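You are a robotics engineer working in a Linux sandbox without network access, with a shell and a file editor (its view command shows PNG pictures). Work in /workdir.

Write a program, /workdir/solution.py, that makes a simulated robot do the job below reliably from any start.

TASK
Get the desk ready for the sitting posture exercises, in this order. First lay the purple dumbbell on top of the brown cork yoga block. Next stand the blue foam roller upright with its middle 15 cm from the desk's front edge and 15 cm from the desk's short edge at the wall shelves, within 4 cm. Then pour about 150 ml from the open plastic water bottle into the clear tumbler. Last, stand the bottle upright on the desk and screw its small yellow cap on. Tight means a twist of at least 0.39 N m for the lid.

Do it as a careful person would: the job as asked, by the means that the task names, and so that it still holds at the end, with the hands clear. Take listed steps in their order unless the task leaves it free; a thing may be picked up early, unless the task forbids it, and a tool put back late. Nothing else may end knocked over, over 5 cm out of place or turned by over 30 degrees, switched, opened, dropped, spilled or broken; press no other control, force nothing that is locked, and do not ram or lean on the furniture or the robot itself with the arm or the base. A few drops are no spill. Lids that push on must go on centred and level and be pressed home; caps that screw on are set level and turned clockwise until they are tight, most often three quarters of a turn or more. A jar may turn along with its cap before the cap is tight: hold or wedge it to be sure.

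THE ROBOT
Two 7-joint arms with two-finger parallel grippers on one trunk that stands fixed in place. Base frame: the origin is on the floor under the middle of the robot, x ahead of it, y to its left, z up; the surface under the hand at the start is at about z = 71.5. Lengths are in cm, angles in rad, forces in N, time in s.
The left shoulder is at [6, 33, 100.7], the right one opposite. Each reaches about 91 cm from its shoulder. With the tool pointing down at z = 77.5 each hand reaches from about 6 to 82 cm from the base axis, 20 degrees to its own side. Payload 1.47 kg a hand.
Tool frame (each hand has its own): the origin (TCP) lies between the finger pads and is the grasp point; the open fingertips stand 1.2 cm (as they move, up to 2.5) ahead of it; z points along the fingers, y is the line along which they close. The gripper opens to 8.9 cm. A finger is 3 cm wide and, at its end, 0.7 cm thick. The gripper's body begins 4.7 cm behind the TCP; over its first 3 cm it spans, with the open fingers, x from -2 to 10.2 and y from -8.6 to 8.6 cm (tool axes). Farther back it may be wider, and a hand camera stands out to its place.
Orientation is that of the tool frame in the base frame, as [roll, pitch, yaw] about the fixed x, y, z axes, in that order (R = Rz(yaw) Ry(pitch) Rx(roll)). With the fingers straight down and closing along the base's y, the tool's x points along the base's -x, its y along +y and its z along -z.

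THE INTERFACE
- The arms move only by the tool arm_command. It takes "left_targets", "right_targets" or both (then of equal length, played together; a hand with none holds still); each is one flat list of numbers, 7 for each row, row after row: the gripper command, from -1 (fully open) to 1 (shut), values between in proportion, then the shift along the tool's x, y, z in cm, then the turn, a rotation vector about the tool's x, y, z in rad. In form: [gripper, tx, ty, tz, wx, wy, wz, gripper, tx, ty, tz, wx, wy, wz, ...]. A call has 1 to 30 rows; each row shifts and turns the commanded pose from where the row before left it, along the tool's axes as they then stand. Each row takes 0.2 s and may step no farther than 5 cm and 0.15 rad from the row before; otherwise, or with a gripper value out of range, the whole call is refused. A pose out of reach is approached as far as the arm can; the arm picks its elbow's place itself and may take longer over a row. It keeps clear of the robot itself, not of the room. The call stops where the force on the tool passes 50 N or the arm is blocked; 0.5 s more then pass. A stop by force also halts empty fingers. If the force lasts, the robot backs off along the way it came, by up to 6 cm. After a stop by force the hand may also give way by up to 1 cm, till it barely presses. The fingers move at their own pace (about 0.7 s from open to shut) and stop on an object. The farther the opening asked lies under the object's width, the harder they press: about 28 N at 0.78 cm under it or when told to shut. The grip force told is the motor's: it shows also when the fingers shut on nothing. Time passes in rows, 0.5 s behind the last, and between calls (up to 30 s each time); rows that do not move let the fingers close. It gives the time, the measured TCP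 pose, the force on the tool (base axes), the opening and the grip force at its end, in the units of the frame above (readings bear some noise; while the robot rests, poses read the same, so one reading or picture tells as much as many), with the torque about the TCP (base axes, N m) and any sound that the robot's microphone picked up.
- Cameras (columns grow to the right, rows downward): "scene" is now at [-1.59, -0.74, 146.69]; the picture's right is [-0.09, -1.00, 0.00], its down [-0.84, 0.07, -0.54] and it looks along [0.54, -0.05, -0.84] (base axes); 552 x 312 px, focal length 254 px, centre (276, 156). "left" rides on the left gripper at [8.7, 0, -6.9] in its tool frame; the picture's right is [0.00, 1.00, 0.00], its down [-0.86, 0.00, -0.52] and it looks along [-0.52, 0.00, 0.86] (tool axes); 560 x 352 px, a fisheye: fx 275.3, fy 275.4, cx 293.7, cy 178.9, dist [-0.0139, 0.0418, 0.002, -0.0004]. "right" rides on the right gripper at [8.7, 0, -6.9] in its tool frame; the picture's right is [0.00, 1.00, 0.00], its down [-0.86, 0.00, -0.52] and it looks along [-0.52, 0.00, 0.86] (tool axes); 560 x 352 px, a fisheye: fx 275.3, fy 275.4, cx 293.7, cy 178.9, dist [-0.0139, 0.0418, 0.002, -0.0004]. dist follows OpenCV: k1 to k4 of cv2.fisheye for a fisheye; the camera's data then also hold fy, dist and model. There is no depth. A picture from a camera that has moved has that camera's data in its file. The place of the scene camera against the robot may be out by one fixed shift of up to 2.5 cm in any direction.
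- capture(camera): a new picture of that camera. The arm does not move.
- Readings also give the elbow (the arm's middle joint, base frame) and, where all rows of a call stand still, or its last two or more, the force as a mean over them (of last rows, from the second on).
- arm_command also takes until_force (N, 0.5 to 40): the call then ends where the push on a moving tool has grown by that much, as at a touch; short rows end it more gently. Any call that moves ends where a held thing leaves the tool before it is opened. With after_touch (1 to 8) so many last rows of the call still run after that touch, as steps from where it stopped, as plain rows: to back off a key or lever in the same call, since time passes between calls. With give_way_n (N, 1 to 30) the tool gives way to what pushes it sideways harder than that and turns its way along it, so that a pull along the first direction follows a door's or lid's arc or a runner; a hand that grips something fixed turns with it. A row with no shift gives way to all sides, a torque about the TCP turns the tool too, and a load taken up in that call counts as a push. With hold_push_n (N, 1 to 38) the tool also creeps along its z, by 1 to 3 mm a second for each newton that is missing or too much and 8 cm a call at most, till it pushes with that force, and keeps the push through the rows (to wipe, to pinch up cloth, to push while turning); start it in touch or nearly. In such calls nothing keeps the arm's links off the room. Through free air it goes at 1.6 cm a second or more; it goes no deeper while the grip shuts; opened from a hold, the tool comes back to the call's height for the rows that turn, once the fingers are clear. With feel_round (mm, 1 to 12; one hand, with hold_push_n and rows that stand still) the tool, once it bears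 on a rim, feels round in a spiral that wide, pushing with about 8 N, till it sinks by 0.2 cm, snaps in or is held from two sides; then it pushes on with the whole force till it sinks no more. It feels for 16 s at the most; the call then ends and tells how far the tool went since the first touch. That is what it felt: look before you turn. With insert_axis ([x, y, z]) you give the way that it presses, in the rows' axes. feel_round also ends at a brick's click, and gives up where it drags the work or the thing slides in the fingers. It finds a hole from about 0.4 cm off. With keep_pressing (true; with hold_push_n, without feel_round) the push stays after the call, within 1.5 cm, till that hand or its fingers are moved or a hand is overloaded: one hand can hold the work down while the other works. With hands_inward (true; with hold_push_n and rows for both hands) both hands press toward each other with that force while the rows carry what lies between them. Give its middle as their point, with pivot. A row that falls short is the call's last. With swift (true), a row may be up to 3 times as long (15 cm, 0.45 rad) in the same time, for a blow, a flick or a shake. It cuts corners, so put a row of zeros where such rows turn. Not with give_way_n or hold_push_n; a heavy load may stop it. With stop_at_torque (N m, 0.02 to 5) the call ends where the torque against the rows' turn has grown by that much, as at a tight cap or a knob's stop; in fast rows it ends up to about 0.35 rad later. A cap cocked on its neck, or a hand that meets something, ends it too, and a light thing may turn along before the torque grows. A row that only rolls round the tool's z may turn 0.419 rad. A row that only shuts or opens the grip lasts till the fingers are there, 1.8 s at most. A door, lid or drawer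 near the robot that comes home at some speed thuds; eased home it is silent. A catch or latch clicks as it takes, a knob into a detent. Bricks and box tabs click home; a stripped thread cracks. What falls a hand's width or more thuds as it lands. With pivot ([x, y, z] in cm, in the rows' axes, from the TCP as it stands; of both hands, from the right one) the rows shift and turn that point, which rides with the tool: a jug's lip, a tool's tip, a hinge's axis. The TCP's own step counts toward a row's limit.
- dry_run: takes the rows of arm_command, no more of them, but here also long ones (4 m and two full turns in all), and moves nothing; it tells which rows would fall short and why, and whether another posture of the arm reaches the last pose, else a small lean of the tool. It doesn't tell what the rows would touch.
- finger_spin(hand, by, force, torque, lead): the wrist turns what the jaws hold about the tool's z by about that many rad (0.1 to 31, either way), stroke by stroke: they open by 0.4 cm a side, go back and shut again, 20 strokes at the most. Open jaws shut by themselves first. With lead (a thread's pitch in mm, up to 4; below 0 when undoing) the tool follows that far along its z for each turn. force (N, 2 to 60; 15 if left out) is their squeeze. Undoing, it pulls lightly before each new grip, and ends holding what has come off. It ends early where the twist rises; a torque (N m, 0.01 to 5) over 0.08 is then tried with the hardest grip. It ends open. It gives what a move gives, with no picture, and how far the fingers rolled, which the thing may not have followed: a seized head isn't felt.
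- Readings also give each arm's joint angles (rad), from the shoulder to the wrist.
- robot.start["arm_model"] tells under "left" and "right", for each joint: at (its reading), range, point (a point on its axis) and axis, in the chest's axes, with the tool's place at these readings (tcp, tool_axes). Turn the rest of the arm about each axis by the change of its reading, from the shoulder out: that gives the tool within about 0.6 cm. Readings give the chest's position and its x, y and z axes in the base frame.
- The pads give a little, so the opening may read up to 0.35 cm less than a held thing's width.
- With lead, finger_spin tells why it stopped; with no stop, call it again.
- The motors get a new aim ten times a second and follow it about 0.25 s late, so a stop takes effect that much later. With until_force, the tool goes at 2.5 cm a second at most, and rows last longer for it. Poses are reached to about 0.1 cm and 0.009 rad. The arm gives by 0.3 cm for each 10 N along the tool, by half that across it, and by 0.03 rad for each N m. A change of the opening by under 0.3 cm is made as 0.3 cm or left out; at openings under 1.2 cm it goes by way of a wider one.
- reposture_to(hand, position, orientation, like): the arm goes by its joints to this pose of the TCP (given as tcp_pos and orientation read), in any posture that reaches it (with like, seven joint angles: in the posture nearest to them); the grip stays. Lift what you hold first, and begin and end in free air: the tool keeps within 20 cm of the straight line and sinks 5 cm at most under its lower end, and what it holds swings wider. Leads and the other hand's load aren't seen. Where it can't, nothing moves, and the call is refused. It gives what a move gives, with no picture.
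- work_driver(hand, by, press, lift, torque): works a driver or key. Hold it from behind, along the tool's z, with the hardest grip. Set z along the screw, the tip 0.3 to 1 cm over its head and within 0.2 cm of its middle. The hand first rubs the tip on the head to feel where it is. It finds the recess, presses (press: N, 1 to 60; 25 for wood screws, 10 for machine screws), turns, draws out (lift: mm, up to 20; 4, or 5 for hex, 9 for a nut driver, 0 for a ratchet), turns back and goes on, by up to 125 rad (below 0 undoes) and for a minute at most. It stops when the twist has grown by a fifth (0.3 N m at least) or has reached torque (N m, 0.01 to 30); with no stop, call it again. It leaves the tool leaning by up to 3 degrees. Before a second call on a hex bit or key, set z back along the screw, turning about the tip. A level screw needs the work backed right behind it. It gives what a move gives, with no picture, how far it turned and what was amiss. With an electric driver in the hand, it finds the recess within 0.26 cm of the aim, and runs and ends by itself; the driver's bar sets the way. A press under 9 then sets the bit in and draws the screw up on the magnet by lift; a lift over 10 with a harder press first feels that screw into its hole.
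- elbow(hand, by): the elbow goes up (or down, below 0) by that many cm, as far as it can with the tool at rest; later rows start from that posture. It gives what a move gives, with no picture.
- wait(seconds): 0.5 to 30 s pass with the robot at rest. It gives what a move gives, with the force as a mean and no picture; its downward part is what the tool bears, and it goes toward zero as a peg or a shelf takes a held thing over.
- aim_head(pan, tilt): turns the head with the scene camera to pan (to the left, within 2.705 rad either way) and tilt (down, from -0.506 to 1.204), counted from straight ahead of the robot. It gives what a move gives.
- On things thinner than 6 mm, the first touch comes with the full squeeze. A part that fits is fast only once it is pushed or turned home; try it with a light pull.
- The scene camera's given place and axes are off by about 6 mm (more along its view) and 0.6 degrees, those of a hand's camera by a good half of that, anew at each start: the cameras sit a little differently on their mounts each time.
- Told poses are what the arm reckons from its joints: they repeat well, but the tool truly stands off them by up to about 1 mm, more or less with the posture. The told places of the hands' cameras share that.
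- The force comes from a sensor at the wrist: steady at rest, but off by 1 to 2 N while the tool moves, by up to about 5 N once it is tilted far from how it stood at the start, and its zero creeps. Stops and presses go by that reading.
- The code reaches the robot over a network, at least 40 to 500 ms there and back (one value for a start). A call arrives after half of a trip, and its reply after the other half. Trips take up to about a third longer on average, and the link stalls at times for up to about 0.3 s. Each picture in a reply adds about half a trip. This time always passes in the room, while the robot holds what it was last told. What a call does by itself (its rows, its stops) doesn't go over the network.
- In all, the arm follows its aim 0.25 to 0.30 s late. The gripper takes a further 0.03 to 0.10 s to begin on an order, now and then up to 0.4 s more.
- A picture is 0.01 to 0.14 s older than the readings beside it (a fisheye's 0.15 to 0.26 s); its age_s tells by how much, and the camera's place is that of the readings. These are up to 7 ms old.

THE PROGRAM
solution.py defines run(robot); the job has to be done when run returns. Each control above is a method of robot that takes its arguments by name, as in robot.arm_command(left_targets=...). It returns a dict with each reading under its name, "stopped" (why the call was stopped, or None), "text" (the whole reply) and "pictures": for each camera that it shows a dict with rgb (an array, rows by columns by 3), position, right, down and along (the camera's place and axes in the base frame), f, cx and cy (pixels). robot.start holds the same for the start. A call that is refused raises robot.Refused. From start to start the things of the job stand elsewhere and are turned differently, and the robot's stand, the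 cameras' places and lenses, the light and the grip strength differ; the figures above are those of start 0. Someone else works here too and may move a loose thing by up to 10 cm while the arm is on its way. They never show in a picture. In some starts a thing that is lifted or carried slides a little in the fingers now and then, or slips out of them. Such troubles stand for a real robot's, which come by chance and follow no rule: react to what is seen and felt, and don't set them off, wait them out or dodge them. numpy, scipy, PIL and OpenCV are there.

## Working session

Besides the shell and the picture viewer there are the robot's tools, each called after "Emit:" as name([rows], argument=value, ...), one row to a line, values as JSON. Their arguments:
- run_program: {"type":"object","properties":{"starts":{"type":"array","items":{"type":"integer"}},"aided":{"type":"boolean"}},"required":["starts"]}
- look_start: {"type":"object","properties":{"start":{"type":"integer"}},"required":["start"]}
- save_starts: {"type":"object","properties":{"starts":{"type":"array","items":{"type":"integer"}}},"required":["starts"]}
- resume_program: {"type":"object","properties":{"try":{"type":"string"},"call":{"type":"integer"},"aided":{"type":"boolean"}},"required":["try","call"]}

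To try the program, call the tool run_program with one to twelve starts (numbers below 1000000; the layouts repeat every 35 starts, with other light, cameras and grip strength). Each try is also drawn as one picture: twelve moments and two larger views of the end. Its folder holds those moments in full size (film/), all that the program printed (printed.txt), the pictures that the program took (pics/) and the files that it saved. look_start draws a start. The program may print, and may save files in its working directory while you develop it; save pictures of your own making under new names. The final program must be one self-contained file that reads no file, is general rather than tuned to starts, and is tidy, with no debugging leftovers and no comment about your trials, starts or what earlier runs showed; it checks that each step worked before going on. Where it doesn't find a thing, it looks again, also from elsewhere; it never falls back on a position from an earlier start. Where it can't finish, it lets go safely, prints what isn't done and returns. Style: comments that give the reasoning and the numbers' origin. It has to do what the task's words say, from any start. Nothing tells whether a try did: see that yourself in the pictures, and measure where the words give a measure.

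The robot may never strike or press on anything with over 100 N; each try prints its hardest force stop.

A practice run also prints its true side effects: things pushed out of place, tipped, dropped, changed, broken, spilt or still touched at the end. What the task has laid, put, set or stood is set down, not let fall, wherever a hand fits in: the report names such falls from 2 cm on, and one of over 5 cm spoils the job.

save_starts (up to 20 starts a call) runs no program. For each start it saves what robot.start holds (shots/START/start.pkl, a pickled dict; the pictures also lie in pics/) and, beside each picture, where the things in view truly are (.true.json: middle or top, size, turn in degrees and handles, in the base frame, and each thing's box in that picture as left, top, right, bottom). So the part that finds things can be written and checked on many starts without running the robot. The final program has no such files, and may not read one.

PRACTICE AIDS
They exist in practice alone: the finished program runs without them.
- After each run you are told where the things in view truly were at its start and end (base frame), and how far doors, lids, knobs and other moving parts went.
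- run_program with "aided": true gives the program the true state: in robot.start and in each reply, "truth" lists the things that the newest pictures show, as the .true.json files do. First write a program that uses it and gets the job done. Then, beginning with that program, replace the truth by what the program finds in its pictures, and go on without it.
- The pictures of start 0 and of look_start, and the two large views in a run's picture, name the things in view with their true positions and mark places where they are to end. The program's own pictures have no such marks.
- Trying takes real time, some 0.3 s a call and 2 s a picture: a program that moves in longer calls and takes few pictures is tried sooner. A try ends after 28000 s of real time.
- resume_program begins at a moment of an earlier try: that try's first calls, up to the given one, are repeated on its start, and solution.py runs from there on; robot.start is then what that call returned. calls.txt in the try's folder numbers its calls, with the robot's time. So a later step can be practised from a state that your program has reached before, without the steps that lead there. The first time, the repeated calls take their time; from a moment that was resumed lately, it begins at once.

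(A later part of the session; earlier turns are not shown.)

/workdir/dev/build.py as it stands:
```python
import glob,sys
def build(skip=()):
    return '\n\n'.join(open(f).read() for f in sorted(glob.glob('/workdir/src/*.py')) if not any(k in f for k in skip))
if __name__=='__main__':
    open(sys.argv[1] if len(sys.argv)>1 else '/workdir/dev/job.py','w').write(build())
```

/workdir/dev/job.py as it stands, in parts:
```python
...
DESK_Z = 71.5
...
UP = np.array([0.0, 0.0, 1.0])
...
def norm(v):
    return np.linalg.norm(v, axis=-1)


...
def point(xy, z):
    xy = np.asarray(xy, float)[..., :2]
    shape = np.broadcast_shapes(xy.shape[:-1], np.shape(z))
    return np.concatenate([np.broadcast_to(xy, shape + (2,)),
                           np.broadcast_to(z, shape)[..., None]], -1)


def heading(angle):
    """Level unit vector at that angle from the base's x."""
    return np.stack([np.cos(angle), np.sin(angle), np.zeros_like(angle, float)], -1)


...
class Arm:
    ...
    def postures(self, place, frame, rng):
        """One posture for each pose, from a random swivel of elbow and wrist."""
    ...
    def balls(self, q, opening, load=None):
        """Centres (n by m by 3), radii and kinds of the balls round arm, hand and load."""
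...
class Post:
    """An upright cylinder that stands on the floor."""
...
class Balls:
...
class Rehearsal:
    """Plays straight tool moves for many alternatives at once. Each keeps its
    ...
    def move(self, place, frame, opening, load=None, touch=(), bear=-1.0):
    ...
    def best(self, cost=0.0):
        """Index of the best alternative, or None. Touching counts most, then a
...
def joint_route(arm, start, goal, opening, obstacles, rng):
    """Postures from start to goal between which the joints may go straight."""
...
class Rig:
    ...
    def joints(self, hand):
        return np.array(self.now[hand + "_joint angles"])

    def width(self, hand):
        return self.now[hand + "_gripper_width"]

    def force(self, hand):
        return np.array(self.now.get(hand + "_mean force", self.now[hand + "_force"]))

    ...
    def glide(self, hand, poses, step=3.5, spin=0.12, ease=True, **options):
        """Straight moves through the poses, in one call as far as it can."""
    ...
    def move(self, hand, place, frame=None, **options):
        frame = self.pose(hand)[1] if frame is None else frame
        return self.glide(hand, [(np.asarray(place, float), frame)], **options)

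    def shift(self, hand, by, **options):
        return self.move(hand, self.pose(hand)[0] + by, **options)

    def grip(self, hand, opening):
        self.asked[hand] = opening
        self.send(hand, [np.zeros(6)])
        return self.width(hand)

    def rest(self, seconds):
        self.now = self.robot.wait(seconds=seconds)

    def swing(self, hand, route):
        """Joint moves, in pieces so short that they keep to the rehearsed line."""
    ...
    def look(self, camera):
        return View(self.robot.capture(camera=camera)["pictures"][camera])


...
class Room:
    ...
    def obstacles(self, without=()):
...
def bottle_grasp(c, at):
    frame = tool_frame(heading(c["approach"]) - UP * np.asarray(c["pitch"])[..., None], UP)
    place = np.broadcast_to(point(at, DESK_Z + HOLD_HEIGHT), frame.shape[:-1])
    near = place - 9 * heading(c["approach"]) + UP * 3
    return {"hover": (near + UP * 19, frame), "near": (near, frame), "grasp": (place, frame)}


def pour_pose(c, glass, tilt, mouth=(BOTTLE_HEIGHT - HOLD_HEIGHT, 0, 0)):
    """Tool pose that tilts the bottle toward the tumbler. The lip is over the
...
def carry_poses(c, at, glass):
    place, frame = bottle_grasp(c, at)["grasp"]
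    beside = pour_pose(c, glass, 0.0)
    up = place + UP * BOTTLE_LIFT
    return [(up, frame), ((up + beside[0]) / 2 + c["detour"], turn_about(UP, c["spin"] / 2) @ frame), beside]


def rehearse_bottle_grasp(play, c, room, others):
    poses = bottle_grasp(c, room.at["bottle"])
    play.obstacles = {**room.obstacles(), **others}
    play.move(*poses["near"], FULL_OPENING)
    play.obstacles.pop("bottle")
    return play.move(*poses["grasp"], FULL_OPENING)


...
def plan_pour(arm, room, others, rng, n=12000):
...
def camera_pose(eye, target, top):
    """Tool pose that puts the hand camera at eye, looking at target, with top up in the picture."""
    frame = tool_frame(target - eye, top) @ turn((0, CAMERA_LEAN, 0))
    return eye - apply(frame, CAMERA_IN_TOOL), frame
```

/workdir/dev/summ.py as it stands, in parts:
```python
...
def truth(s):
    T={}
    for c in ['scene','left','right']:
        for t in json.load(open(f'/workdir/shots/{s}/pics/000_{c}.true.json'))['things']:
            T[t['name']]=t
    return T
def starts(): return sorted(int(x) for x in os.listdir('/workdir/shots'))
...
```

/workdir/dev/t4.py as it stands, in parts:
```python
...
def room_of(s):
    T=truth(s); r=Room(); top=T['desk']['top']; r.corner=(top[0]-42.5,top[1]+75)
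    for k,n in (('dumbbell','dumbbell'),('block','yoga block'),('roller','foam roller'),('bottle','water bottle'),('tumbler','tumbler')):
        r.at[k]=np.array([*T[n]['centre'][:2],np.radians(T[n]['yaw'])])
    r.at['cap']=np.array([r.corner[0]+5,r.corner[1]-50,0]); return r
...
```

```bash
cd /workdir && cat dev/t4.py dev/dbg.py dev/summ.py dev/mont.py; cat runs/008_start16/printed.txt; cat runs/009_start16/printed.txt; cat solution.py; cat shots/16/pics/*scene.true.json | head -100
```

```text
import sys,pickle,time; sys.path.insert(0,'/workdir/dev')
from job import *; from summ import *
np.set_printoptions(precision=2,suppress=True,linewidth=150)
def room_of(s):
    T=truth(s); r=Room(); top=T['desk']['top']; r.corner=(top[0]-42.5,top[1]+75)
    for k,n in (('dumbbell','dumbbell'),('block','yoga block'),('roller','foam roller'),('bottle','water bottle'),('tumbler','tumbler')):
        r.at[k]=np.array([*T[n]['centre'][:2],np.radians(T[n]['yaw'])])
    r.at['cap']=np.array([r.corner[0]+5,r.corner[1]-50,0]); return r
def after2(r):
    r.at['dumbbell']=r.at['block'].copy(); r.bell_z=79; r.at['roller']=np.array([r.corner[0]+15,r.corner[1]-15,0]); return r
def fmt(p,keys): return 'NONE' if p is None else ' '.join(f'{k}={np.round(p[k],2)}' for k in keys)
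if __name__=='__main__':
  rng=np.random.default_rng(0)
  for s in starts():
    if s>34: continue
    d=load(s); A={h:Arm(h,d) for h in ('left','right')}; r=room_of(s); t=time.time()
    if sys.argv[1]=='bell':
        p=plan_bell(A['left'],r,r.at['block'],79,{},rng); print(s,round(time.time()-t,1),fmt(p,['cost','gap','spare','alive','roll','pitch','skew','detour']),flush=True)
    else:
        after2(r)
        for h in A:
            t=time.time(); p=plan_pour(A[h],r,{},rng); print(s,h[0],round(time.time()-t,1),fmt(p,['cost','gap','spare','alive','approach','spin','ahead','q']),flush=True)
import numpy as np, pickle, time
np.set_printoptions(precision=2,suppress=True,linewidth=170)
def truth(r,name):
    for t in r.get('truth',[]):
        if t['name']==name: return t
import json,cv2
def loadpic(f):
    d=json.load(open(f[:-4]+'.json')); d['rgb']=cv2.imread(f)[...,::-1].copy(); return d
def sideview(v,xy,z0,z1,hw,res=0.03):
    d=np.array([xy[0],xy[1],0.])-v.position; d[2]=0; d/=np.linalg.norm(d); r=np.array([d[1],-d[0],0])
    Z,U=np.meshgrid(np.arange(z1,z0,-res),np.arange(-hw,hw,res),indexing='ij')
    P=np.array([xy[0],xy[1],71.5])+U[...,None]*r+Z[...,None]*np.array([0,0,1.])
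    uv=v.pixel(P).astype(np.float32); im=cv2.remap(v.rgb[...,::-1].copy(),uv[...,0],uv[...,1],cv2.INTER_CUBIC)
    for z in range(int(z0),int(z1)+1):
        y=int((z1-z)/res); cv2.line(im,(0,y),(14,y),(0,0,255),1); cv2.putText(im,str(z),(14,y+4),0,0.4,(0,0,255),1)
    for u in range(-int(hw),int(hw)+1):
        x=int((u+hw)/res)
        for z in range(int(z0),int(z1)+1): cv2.circle(im,(x,int((z1-z)/res)),1,(0,0,255),-1)
    return im
def topview(v,z,xy,hw,res=0.03):
    X,Y=np.meshgrid(np.arange(hw,-hw,-res),np.arange(hw,-hw,-res),indexing='ij')
    uv=v.pixel(np.stack([X+xy[0],Y+xy[1],np.full_like(X,z)],-1)).astype(np.float32)
    im=cv2.remap(v.rgb[...,::-1].copy(),uv[...,0],uv[...,1],cv2.INTER_CUBIC)
    for a in range(-int(hw),int(hw)+1):
        for b in range(-int(hw),int(hw)+1): cv2.circle(im,(int((hw-a)/res),int((hw-b)/res)),1,(0,0,255),-1)
    return im
import pickle,json,glob,os,numpy as np
def truth(s):
    T={}
    for c in ['scene','left','right']:
        for t in json.load(open(f'/workdir/shots/{s}/pics/000_{c}.true.json'))['things']:
            T[t['name']]=t
    return T
def starts(): return sorted(int(x) for x in os.listdir('/workdir/shots'))
def load(s): return pickle.load(open(f'/workdir/shots/{s}/start.pkl','rb'))
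if __name__=='__main__':
  names=set()
  for s in starts():
    T=truth(s); d=load(s); names|=set(T)
    def f(n):
        t=T.get(n)
        if not t: return n+' none'
        return f"{n[:4]} {t.get('centre',t.get('top'))} {t['size']} {t['yaw']:.0f} {t.get('tilt') or ''}"
    print(s,'|'.join(f(n) for n in ['dumbbell','yoga block','foam roller']))
    print('    ','|'.join(f(n) for n in ['desk','water bottle','tumbler']))
  print(names)
import sys,cv2,numpy as np
def mont(files,cols,out,scale=1.0,labels=None):
    ims=[]
    for i,f in enumerate(files):
        im=cv2.imread(f) if isinstance(f,str) else f.copy()
        if scale!=1: im=cv2.resize(im,None,fx=scale,fy=scale,interpolation=cv2.INTER_CUBIC if scale>1 else cv2.INTER_AREA)
        l=labels[i] if labels else (f[-28:] if isinstance(f,str) else '')
        cv2.putText(im,str(l),(3,14),0,0.45,(0,0,0),3);cv2.putText(im,str(l),(3,14),0,0.45,(0,255,255),1)
        ims.append(im)
    h=max(i.shape[0] for i in ims);w=max(i.shape[1] for i in ims)
    rows=(len(ims)+cols-1)//cols
    M=np.zeros((rows*h,cols*w,3),np.uint8)
    for k,im in enumerate(ims):
        M[k//cols*h:k//cols*h+im.shape[0],k%cols*w:k%cols*w+im.shape[1]]=im
    cv2.imwrite(out,M)
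if __name__=='__main__':
    mont(sys.argv[4:],int(sys.argv[2]),sys.argv[1],float(sys.argv[3]))
{'approach': np.float64(-0.24642734865541938), 'pitch': np.float64(0.1524975712015278), 'spin': np.float64(0.11183386923228456), 'detour': array([-3.49,  0.57,  0.  ]), 'toward': np.float64(-1.3560471079539118), 'q': array([ 0.7 ,  0.5 ,  1.09,  2.02, -1.84,  1.69,  2.23]), 'cost': np.float64(2.090801744243427), 'gap': np.float64(1.9666647911071777), 'spare': np.float64(0.4), 'alive': np.int64(137), 'ahead': np.float64(0.3422802821113822)}
watch 215 -1.5459705492397031 0.6262124252858354 22.550094329425036 2.5
[array([-1.78,  1.3 ,  1.39,  1.9 ,  0.13,  1.51, -1.82])] None
Traceback (most recent call last):
  File "solution.py", line 20, in run
    route=joint_route(arm,g.joints(h),c['q'],8.9,{**room.obstacles(),**oth('right')},rng); print(route, g.swing(h,route), g.joints(h),g.now['clock'])
                                                                                                        ~~~~~~~^^^^^^^^^
  File "/workdir/dev/job.py", line 444, in swing
    self.now = self.robot.reposture_to(
               ~~~~~~~~~~~~~~~~~~~~~~~^
Refused: it found no way there; nothing moved
[ 0.72  0.38  0.88  1.93 -1.52  1.68  1.45] (array([ 33.56, -14.79, 102.91]), array([[ 0.28, -0.09,  0.96],
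       [-0.67, -0.73,  0.13],
       [ 0.69, -0.67, -0.26]]))
[ 0.72  0.39  0.89  1.94 -1.55  1.68  1.51] [ 32.95 -15.47 102.8 ] [5.08] ok [ 0.02 -0.   -0.02 -0.    0.01 -0.    0.  ] 33.5
[ 0.72  0.4   0.91  1.95 -1.57  1.68  1.58] [ 32.36 -16.12 102.7 ] [4.84] ok [ 0.03 -0.01 -0.03 -0.    0.01 -0.02  0.  ] 34.9
[ 0.72  0.41  0.93  1.95 -1.6   1.68  1.64] [ 31.75 -16.77 102.6 ] [4.65] ok [ 0.05 -0.01 -0.05 -0.    0.02 -0.01  0.  ] 36.2
[ 0.72  0.42  0.95  1.96 -1.63  1.68  1.71] [ 31.11 -17.41 102.52] [4.51] ok [ 0.03 -0.01 -0.04 -0.    0.02 -0.01  0.  ] 37.5
[ 0.71  0.43  0.97  1.97 -1.65  1.69  1.77] [ 30.44 -18.05 102.45] [4.22] ok [ 0.04 -0.02 -0.05  0.    0.02 -0.03  0.  ] 38.8
[ 0.71  0.44  0.98  1.98 -1.68  1.69  1.84] [ 29.75 -18.68 102.39] [3.25] ok [ 0.03 -0.02 -0.04 -0.    0.02 -0.02  0.  ] 40.1
[ 0.71  0.45  1.    1.98 -1.71  1.69  1.9 ] [ 29.03 -19.3  102.34] [2.31] ok [ 0.04 -0.03 -0.06 -0.    0.02 -0.03  0.  ] 41.4
[ 0.71  0.46  1.02  1.99 -1.73  1.69  1.97] [ 28.28 -19.91 102.31] [1.4] ok [-0.01  0.    0.01  0.   -0.    0.   -0.  ] 42.8
[ 0.71  0.47  1.04  2.   -1.76  1.69  2.03] [ 27.51 -20.51 102.29] [0.55] ok [ 0.   -0.   -0.   -0.    0.01 -0.   -0.  ] 44.1
[ 0.7   0.48  1.05  2.01 -1.79  1.69  2.1 ] [ 26.72 -21.1  102.29] [-0.23] ok [ 0.01 -0.01 -0.02  0.    0.01 -0.02  0.  ] 45.4
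[ 0.7   0.49  1.07  2.01 -1.81  1.69  2.16] [ 25.91 -21.67 102.31] [-0.88] ok [-0.02  0.02  0.03 -0.   -0.01  0.02 -0.  ] 46.8
[ 0.7   0.5   1.09  2.02 -1.84  1.69  2.23] [ 25.07 -22.23 102.34] [-1.38] it found no way there; nothing moved [-0.01  0.01  0.01 -0.01  0.01  0.02 -0.07] 46.8
import sys,pickle; sys.path.insert(0,'/workdir/dev')
from job import *; from dbg import *; from t4 import room_of
def run(robot):
    robot.start.update(robot.wait(seconds=0.5))
    g=Rig(robot); h='left'; arm=g.arms[h]
    goal=np.array([ 0.7 ,  0.5 ,  1.09,  2.02, -1.84,  1.69,  2.23]); q=g.joints(h); print(q,g.pose(h)); 
    cen,rad,_=g.arms['right'].balls(g.joints('right')[None],8.9); O={'o':Balls(cen[0],rad)}
    for like in np.linspace(q,goal,13)[1:]:
        p,f=arm.pose(like[None])
        try:
            g.now=robot.reposture_to(hand=h, position=p[0].tolist(), like=like.tolist(),orientation=Rotation.from_matrix(f[0]).as_euler("xyz").tolist()); r='ok'
        except robot.Refused as e: r=str(e)
        print(like,p[0],clearance(arm,like[None],8.9,O),r,g.joints(h)-like,g.now['clock'])
{"time_s": 0.0, "things": [{"name": "dumbbell", "centre": [54.0, 3.2, 74.1], "size": [16.8, 5.8, 5.2], "yaw": 99.0, "tilt": 0, "foot_top_z": [71.5, 76.7], "handles": [[54.0, 3.2, 74.1]], "box": [301, 149, 343, 167]}, {"name": "yoga block", "centre": [82.4, 33.0, 75.2], "size": [22.8, 12.0, 7.5], "yaw": 179.0, "tilt": 0, "foot_top_z": [71.5, 79.0], "box": [258, 81, 294, 119]}, {"name": "foam roller", "centre": [38.3, 18.0, 86.5], "size": [13.8, 13.8, 30.0], "yaw": 28.0, "tilt": 0, "foot_top_z": [71.5, 101.5], "box": [254, 117, 300, 196]}, {"name": "desk", "top": [71.5, -35.0, 71.5], "size": [146.0, 82.0], "yaw": -90.0}, {"name": "water bottle", "centre": [33.7, -24.5, 82.1], "size": [6.4, 6.4, 21.3],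 "yaw": -98.0, "tilt": 0, "foot_top_z": [71.5, 92.8], "box": [376, 196, 421, 234]}, {"name": "tumbler", "centre": [45.5, -30.4, 76.1], "size": [8.0, 7.8, 9.2], "yaw": -169.0, "tilt": 0, "foot_top_z": [71.5, 80.7], "box": [393, 180, 427, 209]}, {"name": "start key", "centre": [60.7, -24.5, 75.1], "handles": [[60.7, -24.5, 75.4]], "moves": "slides", "axis": [0.0, 0.0, -1.0], "now": -0.0, "shut_open": [0.0, 0.2]}, {"name": "timer dial", "centre": [62.5, -16.5, 75.9], "handles": [[62.5, -16.5, 76.0]], "moves": "turns", "axis": [0.0, 0.0, -1.0], "pivot": [62.5, -16.5, 75.0], "now": 0.0, "shut_open": [0.0, 270.0], "box": [367, 148, 377, 157]}, {"name": "stretch timer", "centre": [62.0, -20.0, 73.3], "size": [15.0, 9.0, 3.6], "yaw": -90.0, "tilt": 0, "foot_top_z": [71.5, 75.1], "box": [359, 145, 398, 173]}, {"name": "hourglass", "centre": [73.5, -30.5, 77.7], "size": [5.6, 5.6, 12.5], "yaw": -90.0, "tilt": 0, "foot_top_z": [71.5, 84.0], "box": [395, 124, 423, 152]}, {"name": "lid", "centre": [34.0, -10.0, 72.1], "size": [3.2, 3.2, 1.3], "yaw": -90.0, "tilt": 0, "foot_top_z": [71.5, 72.8], "box": [340, 207, 349, 216]}]}
```

View /workdir/start0/pics/000_scene.png

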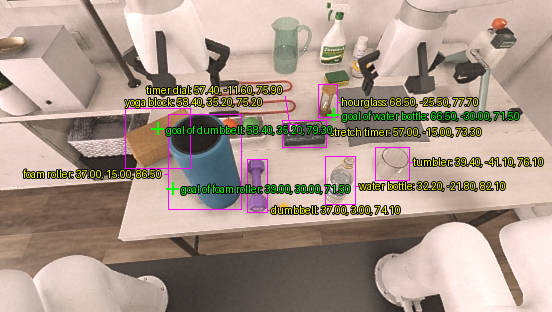

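```bash
cd /workdir && ls runs/008_start16 runs/008_start16/pics; python3 - <<'E'
import sys; sys.path.insert(0,'dev')
from summ import *
import numpy as np
for s in starts():
    T=truth(s); top=T['desk']['top']; c=(top[0]-42.5,top[1]+75)
    f=lambda n:np.round(T[n]['centre'][:2],0)
    print(s,c,'bell',f('dumbbell'),T['dumbbell']['yaw'],'block',f('yoga block'),T['yoga block']['yaw'],'roller',f('foam roller'),'bottle',f('water bottle'),'glass',f('tumbler'), 'd',np.round(np.linalg.norm(f('water bottle')-f('tumbler'))))
E
```

```text
runs/008_start16:
calls.txt
film
film.png
pics
printed.txt
solution.py

runs/008_start16/pics:
000_left.json
000_left.png
000_right.json
000_right.png
000_scene.json
000_scene.png
011_right.json
011_right.png
0 (24.0, 45.0) bell [37.  3.] 0.0 block [58. 35.] -59.0 roller [37. 15.] bottle [ 32. -22.] glass [ 39. -41.] d 20.0
1 (24.0, 45.0) bell [44.  0.] -163.0 block [74. 35.] -137.0 roller [46. 15.] bottle [ 46. -10.] glass [ 34. -45.] d 37.0
2 (29.0, 50.0) bell [40.  8.] -3.0 block [83. 38.] -8.0 roller [42. 27.] bottle [ 35. -15.] glass [ 41. -32.] d 18.0
3 (24.0, 40.0) bell [37. -2.] 0.0 block [55. 28.] 94.0 roller [37. 10.] bottle [ 44. -11.] glass [ 45. -28.] d 17.0
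4 (24.0, 45.0) bell [37.  3.] 0.0 block [55. 36.] 103.0 roller [37. 15.] bottle [ 32. -13.] glass [ 42. -16.] d 10.0
5 (29.0, 45.0) bell [42.  3.] 0.0 block [81. 29.] 175.0 roller [38. 19.] bottle [ 43. -18.] glass [ 47. -44.] d 26.0
6 (24.0, 40.0) bell [37. -2.] 0.0 block [72. 30.] 120.0 roller [41. 16.] bottle [ 36. -13.] glass [ 40. -30.] d 17.0
7 (29.0, 45.0) bell [42.  3.] 0.0 block [74. 33.] 168.0 roller [49. 15.] bottle [ 43. -12.] glass [ 46. -25.] d 13.0
9 (29.0, 45.0) bell [51. -2.] 1.0 block [79. 32.] 179.0 roller [44. 20.] bottle [ 47. -14.] glass [ 34. -43.] d 32.0
10 (24.0, 45.0) bell [33.  2.] 0.0 block [76. 30.] 5.0 roller [43. 19.] bottle [42. -7.] glass [ 36. -18.] d 13.0
11 (24.0, 40.0) bell [38. -2.] -167.0 block [66. 29.] -2.0 roller [31. 13.] bottle [ 35. -15.] glass [ 31. -40.] d 25.0
12 (19.0, 45.0) bell [32.  3.] 0.0 block [58. 36.] 58.0 roller [26. 18.] bottle [ 32. -11.] glass [ 36. -29.] d 18.0
13 (24.0, 45.0) bell [37.  3.] 0.0 block [66. 39.] -9.0 roller [44. 17.] bottle [ 35. -16.] glass [ 29. -28.] d 13.0
15 (19.0, 40.0) bell [40. -2.] 176.0 block [70. 31.] 66.0 roller [39. 16.] bottle [ 30. -24.] glass [ 36. -49.] d 26.0
16 (29.0, 40.0) bell [54.  3.] 99.0 block [82. 33.] 179.0 roller [38. 18.] bottle [ 34. -24.] glass [ 46. -30.] d 13.0
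17 (24.0, 45.0) bell [ 40. -12.] 0.0 block [65. 32.] -175.0 roller [43. 39.] bottle [47. 14.] glass [ 34. -28.] d 44.0
18 (29.0, 40.0) bell [55.  1.] 93.0 block [79. 29.] 28.0 roller [42. 13.] bottle [ 41. -18.] glass [ 42. -38.] d 20.0
19 (19.0, 40.0) bell [32. -2.] 0.0 block [72. 29.] -9.0 roller [36. 14.] bottle [ 39. -12.] glass [ 28. -33.] d 24.0
20 (24.0, 40.0) bell [37. -2.] 0.0 block [56. 31.] -84.0 roller [39. 15.] bottle [ 36. -17.] glass [ 31. -27.] d 11.0
21 (29.0, 45.0) bell [42.  3.] 0.0 block [85. 36.] 157.0 roller [40. 21.] bottle [ 35. -20.] glass [ 45. -36.] d 19.0
22 (24.0, 45.0) bell [35.  2.] 5.0 block [68. 33.] -30.0 roller [39. 23.] bottle [ 44. -11.] glass [ 37. -28.] d 18.0
23 (19.0, 40.0) bell [32. -2.] 0.0 block [60. 30.] 129.0 roller [30. 14.] bottle [ 41. -21.] glass [ 26. -23.] d 15.0
24 (29.0, 45.0) bell [42.  3.] 0.0 block [83. 36.] -52.0 roller [48. 19.] bottle [ 33. -14.] glass [ 34. -27.] d 13.0
25 (24.0, 45.0) bell [37.  3.] 0.0 block [73. 36.] -41.0 roller [35. 18.] bottle [ 42. -10.] glass [ 35. -33.] d 24.0
26 (29.0, 45.0) bell [45.  2.] 1.0 block [60. 35.] 89.0 roller [34. 16.] bottle [ 37. -18.] glass [ 43. -33.] d 16.0
27 (24.0, 45.0) bell [37.  3.] 0.0 block [75. 36.] 38.0 roller [39. 17.] bottle [ 38. -11.] glass [ 28. -34.] d 25.0
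28 (24.0, 50.0) bell [33. 14.] -146.0 block [74. 42.] -9.0 roller [33. 41.] bottle [40. -4.] glass [ 40. -26.] d 22.0
29 (29.0, 40.0) bell [ 52. -22.] 90.0 block [76. 30.] -123.0 roller [37. 15.] bottle [46. -5.] glass [ 35. -45.] d 41.0
30 (24.0, 40.0) bell [41. -4.] -160.0 block [62. 26.] -90.0 roller [46. 15.] bottle [ 44. -22.] glass [ 28. -23.] d 16.0
31 (29.0, 45.0) bell [42.  3.] 0.0 block [66. 35.] 40.0 roller [43. 17.] bottle [49. -6.] glass [ 45. -43.] d 37.0
32 (24.0, 40.0) bell [ 41. -15.] -179.0 block [62. 30.] -43.0 roller [37. 15.] bottle [ 29. -34.] glass [ 44. -28.] d 16.0
33 (29.0, 40.0) bell [54.  6.] 88.0 block [84. 26.] -171.0 roller [35. 17.] bottle [ 52. -15.] glass [ 43. -37.] d 24.0
35 (24.0, 45.0) bell [37.  3.] 0.0 block [58. 35.] -59.0 roller [37. 15.] bottle [ 32. -22.] glass [ 39. -41.] d 20.0
36 (24.0, 45.0) bell [44.  0.] -163.0 block [74. 35.] -137.0 roller [46. 15.] bottle [ 46. -10.] glass [ 34. -45.] d 37.0
37 (29.0, 50.0) bell [40.  8.] -3.0 block [83. 38.] -8.0 roller [42. 27.] bottle [ 35. -15.] glass [ 41. -32.] d 18.0
```

```bash
cd /workdir && python3 dev/build.py && cat > solution.py <<'E'
import sys,pickle; sys.path.insert(0,'/workdir/dev')
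from job import *; from dbg import *; from t4 import room_of
def run(robot):
    g=Rig(robot); rng=np.random.default_rng(0); room=room_of(16)
    h='right'; o='left'; arm=g.arms[h]; T=room.at['tumbler']; B=room.at['bottle']
    g.shift('left',UP*5); g.move('left',[40,25,120])
    def oth(hh,qs=None):
        cen,rad,_=g.arms[hh].balls(np.array([g.joints(hh)]) if qs is None else qs,8.9); return {'other':Balls(cen.reshape(-1,3),np.tile(rad,len(cen)))}
    c=plan_pour(arm,room,oth(o),rng); print(c)
    one={k:np.array([v]) for k,v in c.items()}
    play=rehearse_bottle_grasp(Rehearsal(arm,one['q'],{}),one,room,{}); qs=[c['q'],play.q[0].copy()]
    for p in carry_poses(one,B,T)+[pour_pose(one,T,t) for t in np.linspace(0,1.6,5)]: qs.append(play.move(*p,6.4,bear=-9).q[0].copy())
    la=g.arms[o]; m=5000
    ob2={**room.obstacles(),**oth(h,np.array(qs)),'b':Post(T,6,96)}
    a=rng.uniform(-np.pi,np.pi,m); el=np.radians(rng.uniform(25,40,m)); dist=rng.uniform(22,34,m)
    tg=point(T,DESK_Z+6); eye=tg+(heading(a)*np.cos(el)[:,None]+UP*np.sin(el)[:,None])*dist[:,None]
    Pw,Fw=camera_pose(eye,tg,UP)
    q,ok=la.postures(Pw+UP*15,Fw,rng); w=Rehearsal(la,q,ob2,ok).move(Pw,Fw,8.9); j=w.best(2*np.abs(a*0+1-np.cos(a-c['toward']))+dist*0.2); print('watch',w.alive.sum(),a[j],el[j],dist[j],w.gap[j])
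    route=joint_route(arm,g.joints(h),c['q'],8.9,{**room.obstacles(),**oth(o)},rng); print(route, g.swing(h,route), g.joints(h),g.now['clock'])
    G=bottle_grasp(c,B); g.look(h)
    print(g.move(h,*G['near'])); g.look(h); g.look('scene')
    route=joint_route(la,g.joints(o),w.first[j],8.9,{**room.obstacles(),**oth(h)},rng); print(route,g.swing(o,route)); g.move(o,Pw[j],Fw[j]); g.look(o)
    def weigh(tag,s=2):
        g.rest(s); print(tag,round(g.now['clock'],1),g.force(h),np.array(g.now[h+'_wrist_torque'])*100,g.width(h),g.now[h+'_grasp_force'],[(k,v) for k,v in g.now.items() if 'sound' in k or 'mic' in k]); return g.force(h)[2]
    print(g.move(h,*G['grasp'],step=2)); z0=weigh('open'); g.look(h)
    C=carry_poses(c,B,T)
    for k in range(3):
        print(g.grip(h,0)); print(g.move(h,*C[0],step=1))
        if weigh('lifted')<z0-2: break
        g.grip(h,8.9); g.move(h,*G['grasp'])
    g.look(h)
    po=lambda th: pour_pose(c,T,np.radians(th))
    print(g.glide(h,C[1:],step=2)); weigh('beside')
    print(g.glide(h,[po(t) for t in (15,30,45)],step=1.5,spin=0.06)); weigh(45)
    for th in [55,60,64,68,71,74,77,80,83]:
        print(g.move(h,*po(th),step=1.5,spin=0.03)); weigh(th,0.5); g.look(o); weigh(th,1); weigh(th,1); weigh(th,1)
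        g.look(o)
    print(g.now['text'])
    g.look('scene');g.look(h)
    g.glide(h,[po(t) for t in (70,55,45)],step=1.5,spin=0.06); weigh(45)
    g.glide(h,[po(t) for t in (30,15,0)],step=1.5,spin=0.06)
    weigh('beside'); g.look(o); g.glide(h,C[1::-1],step=2); weigh('lifted'); g.look(h)
    g.shift(h,-UP*2.5);print(g.shift(h,-UP*1,until_force=2,step=0.2)); g.grip(h,8.9); weigh('open'); g.move(h,*G['near']);g.look(h);g.move(h,*G['hover'])
    g.look(o); print(g.now['text']); print(g.now.get('truth'))
E
```

```text
(no output)
```

Emit:
run_program(starts=[16], aided=true)

```text
start 16: the program crashed; ended at 20 s after 10 calls; force stops 0; side effects: none; picture: runs/010_start16/film.png
truly, at the start (base frame, cm): dumbbell middle [54.0, 3.2, 74.1], turned 99.0 degrees; yoga block middle [82.4, 33.0, 75.2], turned 179.0 degrees; foam roller middle [38.3, 18.0, 86.5], turned 28.0 degrees; desk top [71.5, -35.0, 71.5], turned -90.0 degrees; water bottle middle [33.7, -24.5, 82.1], turned -98.0 degrees; tumbler middle [45.5, -30.4, 76.1], turned -169.0 degrees; start key middle [60.7, -24.5, 75.1], slid to -0.0 (shut 0.0, open 0.2); timer dial middle [62.5, -16.5, 75.9], turned to 0.0 degrees (shut 0.0, open 270.0); stretch timer middle [62.0, -20.0, 73.3], turned -90.0 degrees; hourglass middle [73.5, -30.5, 77.7], turned -90.0 degrees; lid middle [34.0, -10.0, 72.1], turned -90.0 degrees
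truly, at the end (base frame, cm): dumbbell middle [54.0, 3.2, 74.1], turned 99.0 degrees; yoga block middle [82.4, 33.0, 75.2], turned 179.0 degrees; foam roller middle [38.3, 18.0, 86.5], turned 28.0 degrees; desk top [71.5, -35.0, 71.5], turned -90.0 degrees; water bottle middle [33.7, -24.5, 82.1], turned -98.0 degrees; tumbler middle [45.5, -30.4, 76.1], turned -169.0 degrees; lid middle [34.0, -10.0, 72.1], turned -90.0 degrees; start key middle [60.7, -24.5, 75.1], slid to -0.0 (shut 0.0, open 0.2); timer dial middle [62.5, -16.5, 75.9], turned to 0.0 degrees (shut 0.0, open 270.0); stretch timer middle [62.0, -20.0, 73.3], turned -90.0 degrees; massage ball middle [66.0, -1.0, 75.2], turned -90.0 degrees; ball tray middle [66.0, 3.0, 73.0], turned -90.0 degrees; massage ball middle [66.0, 7.0, 75.2], turned -90.0 degrees
truly, parts that move: start key slides from 0 (shut) to 2 (open) mm: -0 at the start, -0 to -0 on the way, -0 at the end; timer dial turns from 0 (shut) to 270 (open) degrees: 0 at the start, 0 to 0 on the way, 0 at the end
{'approach': np.float64(-1.113144785060263), 'pitch': np.float64(0.19912858421026158), 'spin': np.float64(-0.641736449195995), 'detour': array([ 0.72, -0.44,  0.  ]), 'toward': np.float64(-0.47785124263685974), 'q': array([ 1.83,  0.01, -0.53,  2.27, -0.8 ,  2.01,  2.55]), 'cost': np.float64(3.333122088574518), 'gap': np.float64(2.192497491836548), 'spare': np.float64(0.24704110778585164), 'alive': np.int64(143), 'ahead': np.float64(0.28955925603339877)}
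watch 0 [[ 0.1   1.72  2.78 ...  1.69 -2.73 -2.75]] [[0.46 0.52 0.46 ... 0.51 0.61 0.45]] [[25.86 25.65 31.25 ... 25.46 31.13 33.3 ]] [[  2.5   -8.64 -11.98 ...   2.5    2.5    2.5 ]]
[array([ 1.83,  0.01, -0.53,  2.27, -0.8 ,  2.01,  2.55])] None [ 1.53  0.01 -0.23  2.27 -0.81  2.01  2.55] 14.7
None
Traceback (most recent call last):
  File "solution.py", line 22, in run
    route=joint_route(la,g.joints(o),w.first[j],8.9,{**room.obstacles(),**oth(h)},rng); print(route,g.swing(o,route)); g.move(o,Pw[j],Fw[j]); g.look(o)
  File "/workdir/dev/job.py", line 347, in joint_route
    ends = clearance(arm, np.array([start, goal]), opening, obstacles)
                          ~~~~~~~~^^^^^^^^^^^^^^^
ValueError: setting an array element with a sequence. The requested array has an inhomogeneous shape after 1 dimensions. The detected shape was (2,) + inhomogeneous part.
```

```bash
cd /workdir && cat > solution.py <<'E'
import sys,pickle; sys.path.insert(0,'/workdir/dev')
from job import *; from dbg import *; from t4 import room_of
def run(robot):
    g=Rig(robot); rng=np.random.default_rng(0); room=room_of(16)
    h='right'; o='left'; arm=g.arms[h]; T=room.at['tumbler']; B=room.at['bottle']
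    g.shift('left',UP*5); g.move('left',[40,25,120])
    def oth(hh,qs=None):
        cen,rad,_=g.arms[hh].balls(np.array([g.joints(hh)]) if qs is None else qs,8.9); return {'other':Balls(cen.reshape(-1,3),np.tile(rad,len(cen)))}
    c=plan_pour(arm,room,oth(o),rng); print(c)
    route=joint_route(arm,g.joints(h),c['q'],8.9,{**room.obstacles(),**oth(o)},rng); print(route, g.swing(h,route), g.joints(h),g.now['clock'])
    G=bottle_grasp(c,B); g.look(h)
    print(g.move(h,*G['near'])); g.look(h); g.now=robot.aim_head(pan=float(np.arctan2(T[1],T[0])),tilt=0.98); g.look('scene')
    def weigh(tag,s=2):
        g.rest(s); print(tag,round(g.now['clock'],1),g.force(h),np.array(g.now[h+'_wrist_torque'])*100,g.width(h),g.now[h+'_grasp_force'],[(k,v) for k,v in g.now.items() if 'sound' in k or 'mic' in k]); return g.force(h)[2]
    print(g.move(h,*G['grasp'],step=2)); z0=weigh('open'); g.look(h)
    C=carry_poses(c,B,T)
    for k in range(3):
        print(g.grip(h,0)); print(g.move(h,*C[0],step=1))
        if weigh('lifted')<z0-2: break
        g.grip(h,8.9); g.move(h,*G['grasp'])
    g.look(h)
    po=lambda th: pour_pose(c,T,np.radians(th))
    print(g.glide(h,C[1:],step=2)); weigh('beside')
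    print(g.glide(h,[po(t) for t in (15,30,45)],step=1.5,spin=0.06)); weigh(45)
    for th in [55,60,64,68,71,74,77,80,83]:
        print(g.move(h,*po(th),step=1.5,spin=0.03)); weigh(th,0.5); g.look(h); weigh(th,1); weigh(th,1); weigh(th,1)
    print(g.now['text'])
    g.look('scene');g.look(h)
    g.glide(h,[po(t) for t in (70,55,45)],step=1.5,spin=0.06); weigh(45)
    g.glide(h,[po(t) for t in (30,15,0)],step=1.5,spin=0.06)
    weigh('beside'); g.glide(h,C[1::-1],step=2); weigh('lifted'); g.look(h)
    g.shift(h,-UP*2.5);print(g.shift(h,-UP*1,until_force=2,step=0.2)); g.grip(h,8.9); weigh('open'); g.move(h,*G['near']);g.look(h);g.move(h,*G['hover'])
    g.look(h); g.look('scene'); print(g.now['text']); print(g.now.get('truth'))
E
```

```text
(no output)
```

Emit:
run_program(starts=[16], aided=true)

```text
start 16: the program ran to its end; ended at 179 s after 94 calls; force stops 0; side effects: none; picture: runs/011_start16/film.png
truly, at the start (base frame, cm): dumbbell middle [54.0, 3.2, 74.1], turned 99.0 degrees; yoga block middle [82.4, 33.0, 75.2], turned 179.0 degrees; foam roller middle [38.3, 18.0, 86.5], turned 28.0 degrees; desk top [71.5, -35.0, 71.5], turned -90.0 degrees; water bottle middle [33.7, -24.5, 82.1], turned -98.0 degrees; tumbler middle [45.5, -30.4, 76.1], turned -169.0 degrees; start key middle [60.7, -24.5, 75.1], slid to -0.0 (shut 0.0, open 0.2); timer dial middle [62.5, -16.5, 75.9], turned to 0.0 degrees (shut 0.0, open 270.0); stretch timer middle [62.0, -20.0, 73.3], turned -90.0 degrees; hourglass middle [73.5, -30.5, 77.7], turned -90.0 degrees; lid middle [34.0, -10.0, 72.1], turned -90.0 degrees
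truly, at the end (base frame, cm): dumbbell middle [54.0, 3.2, 74.1], turned 99.0 degrees; yoga block middle [82.4, 33.0, 75.2], turned 179.0 degrees; foam roller middle [38.3, 18.0, 86.5], turned 28.0 degrees; desk top [71.5, -35.0, 71.5], turned -90.0 degrees; water bottle middle [33.8, -24.5, 82.1], turned -98.0 degrees; tumbler middle [45.5, -30.4, 76.1], turned -169.0 degrees; lid middle [34.0, -10.0, 72.1], turned -90.0 degrees; start key middle [60.7, -24.5, 75.1], slid to -0.0 (shut 0.0, open 0.2); timer dial middle [62.5, -16.5, 75.9], turned to 0.0 degrees (shut 0.0, open 270.0); stretch timer middle [62.0, -20.0, 73.3], turned -90.0 degrees
truly, parts that move: start key slides from 0 (shut) to 2 (open) mm: -0 at the start, -0 to -0 on the way, -0 at the end; timer dial turns from 0 (shut) to 270 (open) degrees: 0 at the start, 0 to 0 on the way, 0 at the end
 [-0.79 -0.91 -3.14] [ 3. -2. 15.] 6.04 27.1 []
stopped in row 4 (right hand): the force on the tool changed by as much as was asked; the commanded pose now lies on the row's line, as far along as the tool got
open 172.2 [-0.86 -0.5  -0.04] [ 0. -2. 15.] 8.87 0.1 []
clock: 177.3
left_tcp_pos: [40.01, 25.02, 120.06]
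left_orientation: [3.14, 0.0, -3.141]
left_force: [0.3, 0.1, -0.2]
left_wrist_torque: [-0.02, 0.03, 0.0]
left_gripper_width: 8.87
left_grasp_force: 0.0
left_joint angles: [0.527, -0.342, -0.215, 1.695, -0.075, 1.782, -2.833]
left_elbow: [2.19, 36.49, 129.99]
right_tcp_pos: [29.75, -16.37, 102.49]
right_orientation: [3.135, -1.373, -1.11]
right_force: [-1.1, -0.4, -0.3]
right_wrist_torque: [-0.02, -0.04, 0.17]
right_gripper_width: 8.87
right_grasp_force: 0.1
right_joint angles: [1.227, 0.016, 0.072, 2.264, -0.806, 2.016, 2.548]
right_elbow: [7.62, -27.48, 129.9]
right joints allow a turn about the tool's z of: [0.349, -5.585]
chest position: [-0.0, 0.01, 100.7]
chest axes: [[1.0, 0.0, 0.0], [0.0, 1.0, 0.0], [0.0, 0.0, 1.0]]
head pan, tilt: [-0.588, 0.979]
[{'name': 'dumbbell', 'centre': [54.0, 3.2, 74.1], 'size': [16.8, 5.8, 5.2], 'yaw': 99.0, 'tilt': 0, 'foot_top_z': [71.5, 76.7], 'handles': [[54.0, 3.2, 74.1]]}, {'name': 'yoga block', 'centre': [82.4, 33.0, 75.2], 'size': [22.8, 12.0, 7.5], 'yaw': 179.0, 'tilt': 0, 'foot_top_z': [71.5, 79.0]}, {'name': 'foam roller', 'centre': [38.3, 18.0, 86.5], 'size': [13.8, 13.8, 30.0], 'yaw': 28.0, 'tilt': 0, 'foot_top_z': [71.5, 101.5]}, {'name': 'desk', 'top': [71.5, -35.0, 71.5], 'size': [146.0, 82.0], 'yaw': -90.0}, {'name': 'water bottle', 'centre': [33.8, -24.5, 82.1], 'size': [6.4, 6.4, 21.3], 'yaw': -98.0, 'tilt': 0, 'foot_top_z': [71.5, 92.8]}, {'name': 'tumbler', 'centre': [45.5, -30.4, 76.1], 'size': [8.0, 7.8, 9.2], 'yaw': -169.0, 'tilt': 0, 'foot_top_z': [71.5, 80.7]}, {'name': 'lid', 'centre': [34.0, -10.0, 72.1], 'size': [3.2, 3.2, 1.3], 'yaw': -90.0, 'tilt': 0, 'foot_top_z': [71.5, 72.8]}, {'name': 'start key', 'centre': [60.7, -24.5, 75.1], 'handles': [[60.7, -24.5, 75.4]], 'moves': 'slides', 'axis': [0.0, 0.0, -1.0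], 'now': -0.0, 'shut_open': [0.0, 0.2]}, {'name': 'timer dial', 'centre': [62.5, -16.5, 75.9], 'handles': [[62.5, -16.5, 76.0]], 'moves': 'turns', 'axis': [0.0, 0.0, -1.0], 'pivot': [62.5, -16.5, 75.0], 'now': 0.0, 'shut_open': [0.0, 270.0]}, {'name': 'stretch timer', 'centre': [62.0, -20.0, 73.3], 'size': [15.0, 9.0, 3.6], 'yaw': -90.0, 'tilt': 0, 'foot_top_z': [71.5, 75.1]}]
```

```bash
cd /workdir && head -70 runs/011_start16/printed.txt | cut -c1-250; ls runs/011_start16/pics/*.png; python3 dev/mont.py tmp/a.png 3 0.9 $(ls runs/011_start16/pics/*right.png | tail -n +2 | head -15)
```

```text
{'approach': np.float64(-1.113144785060263), 'pitch': np.float64(0.19912858421026158), 'spin': np.float64(-0.641736449195995), 'detour': array([ 0.72, -0.44,  0.  ]), 'toward': np.float64(-0.47785124263685974), 'q': array([ 1.83,  0.01, -0.53,  2.27,
[array([ 1.83,  0.01, -0.53,  2.27, -0.8 ,  2.01,  2.55])] None [ 1.25  0.02  0.05  2.27 -0.81  2.02  2.55] 14.3
None
None
open 26.6 [-1.09 -0.49  0.16] [ 3. -3. 17.] 8.87 0.1 []
6.04
None
lifted 34.4 [-0.92 -0.51 -3.8 ] [ 0. -4. 15.] 6.04 27.9 []
None
beside 41.0 [ 0.16 -0.77 -3.71] [ 4.  0. -7.] 6.04 27.2 []
None
45 48.8 [ 0.47 -0.76 -3.21] [  8.  -4. -13.] 6.04 28.0 []
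None
55 53.0 [ 0.68 -0.72 -3.27] [  7.  -6. -13.] 6.04 27.2 []
55 55.8 [ 0.65 -0.76 -3.3 ] [  6.  -4. -15.] 6.04 27.6 []
55 57.8 [ 0.66 -0.78 -3.29] [  8.  -6. -13.] 6.04 27.9 []
55 59.8 [ 0.64 -0.74 -3.28] [  7.  -4. -14.] 6.04 27.2 []
None
60 63.3 [ 0.49 -0.79 -3.56] [  3.  -5. -11.] 6.04 27.7 []
60 66.1 [ 0.49 -0.74 -3.53] [  3.  -5. -11.] 6.04 27.5 []
60 68.1 [ 0.5  -0.73 -3.58] [  1.  -3. -11.] 6.04 27.7 []
60 70.2 [ 0.51 -0.75 -3.6 ] [  3.  -4. -13.] 6.04 27.8 []
None
64 73.6 [ 0.55 -0.89 -3.19] [  9.  -7. -13.] 6.04 28.0 []
64 76.4 [ 0.54 -0.91 -3.19] [  9.  -5. -16.] 6.04 27.3 []
64 78.5 [ 0.52 -0.91 -3.17] [  9.  -6. -14.] 6.04 27.9 []
64 80.5 [ 0.56 -0.89 -3.15] [  9.  -7. -14.] 6.04 28.0 []
None
68 84.1 [ 0.64 -0.33 -3.56] [  1.  -5. -10.] 6.04 27.7 []
68 87.0 [ 0.65 -0.33 -3.51] [  1.  -5. -11.] 6.04 27.2 []
68 89.0 [ 0.64 -0.32 -3.52] [  2.  -4. -11.] 6.04 27.3 []
68 91.0 [ 0.66 -0.34 -3.55] [  1.  -3. -12.] 6.04 27.9 []
None
71 94.2 [ 0.6  -0.7  -3.58] [  2.  -3. -13.] 6.04 27.3 []
71 97.0 [ 0.58 -0.64 -3.58] [  3.  -4. -14.] 6.04 28.1 []
71 99.1 [ 0.58 -0.63 -3.59] [  2.  -3. -13.] 6.04 27.2 []
71 101.1 [ 0.59 -0.61 -3.62] [  3.  -4. -13.] 6.04 27.5 []
None
74 104.2 [ 0.6  -0.73 -3.62] [  2.  -3. -13.] 6.04 27.8 []
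74 107.1 [ 0.62 -0.72 -3.63] [  2.  -3. -14.] 6.04 27.4 []
74 109.2 [ 0.62 -0.74 -3.6 ] [  3.  -2. -16.] 6.04 27.3 []
74 111.2 [ 0.64 -0.77 -3.61] [  3.  -3. -15.] 6.04 27.8 []
None
77 114.4 [ 0.68 -0.64 -3.88] [ -1.  -1. -14.] 6.04 27.2 []
77 117.3 [ 0.61 -0.61 -3.87] [ -1.   0. -13.] 6.04 27.4 []
77 119.3 [ 0.62 -0.61 -3.86] [ -2.  -1. -12.] 6.04 27.7 []
77 121.4 [ 0.63 -0.64 -3.82] [ -1.   0. -13.] 6.04 26.5 []
None
80 124.5 [ 1.15 -0.59 -3.45] [  3.  -1. -18.] 6.04 27.8 []
80 127.4 [ 1.18 -0.59 -3.38] [  4.  -1. -20.] 6.04 27.4 []
80 129.5 [ 1.16 -0.57 -3.34] [  4.  -2. -18.] 6.04 28.1 []
80 131.5 [ 1.14 -0.58 -3.33] [  5.  -1. -20.] 6.04 27.4 []
None
83 134.7 [ 0.4  -0.45 -3.16] [  4.  -4. -10.] 6.04 27.9 []
83 137.5 [ 0.4  -0.41 -2.97] [ 4. -4. -9.] 6.04 27.3 []
83 139.6 [ 0.41 -0.41 -2.89] [  5.  -4. -10.] 6.04 27.0 []
83 141.7 [ 0.43 -0.42 -2.85] [ 4. -4. -9.] 6.04 27.7 []
clock: 141.7
left_tcp_pos: [40.01, 25.01, 120.05]
left_orientation: [3.14, 0.0, -3.141]
left_force: [0.1, 0.1, -0.1]
left_mean force: [0.26, 0.12, -0.14]
left_wrist_torque: [-0.01, 0.02, 0.0]
left_gripper_width: 8.87
left_grasp_force: 0.1
left_joint angles: [0.527, -0.342, -0.215, 1.695, -0.075, 1.782, -2.833]
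left_elbow: [2.19, 36.49, 129.99]
right_tcp_pos: [33.43, -24.2, 82.78]
right_orientation: [1.885, -0.066, -0.665]
right_force: [0.4, -0.4, -2.9]
runs/011_start16/pics/000_left.png
runs/011_start16/pics/000_right.png
runs/011_start16/pics/000_scene.png
runs/011_start16/pics/009_right.png
runs/011_start16/pics/011_right.png
runs/011_start16/pics/014_scene.png
runs/011_start16/pics/018_right.png
runs/011_start16/pics/023_right.png
runs/011_start16/pics/032_right.png
runs/011_start16/pics/040_right.png
runs/011_start16/pics/048_right.png
runs/011_start16/pics/055_right.png
runs/011_start16/pics/063_right.png
runs/011_start16/pics/070_right.png
runs/011_start16/pics/078_right.png
runs/011_start16/pics/086_right.png
runs/011_start16/pics/093_right.png
runs/011_start16/pics/098_scene.png
runs/011_start16/pics/099_right.png
runs/011_start16/pics/108_right.png
runs/011_start16/pics/115_right.png
runs/011_start16/pics/117_right.png
runs/011_start16/pics/118_scene.png
```

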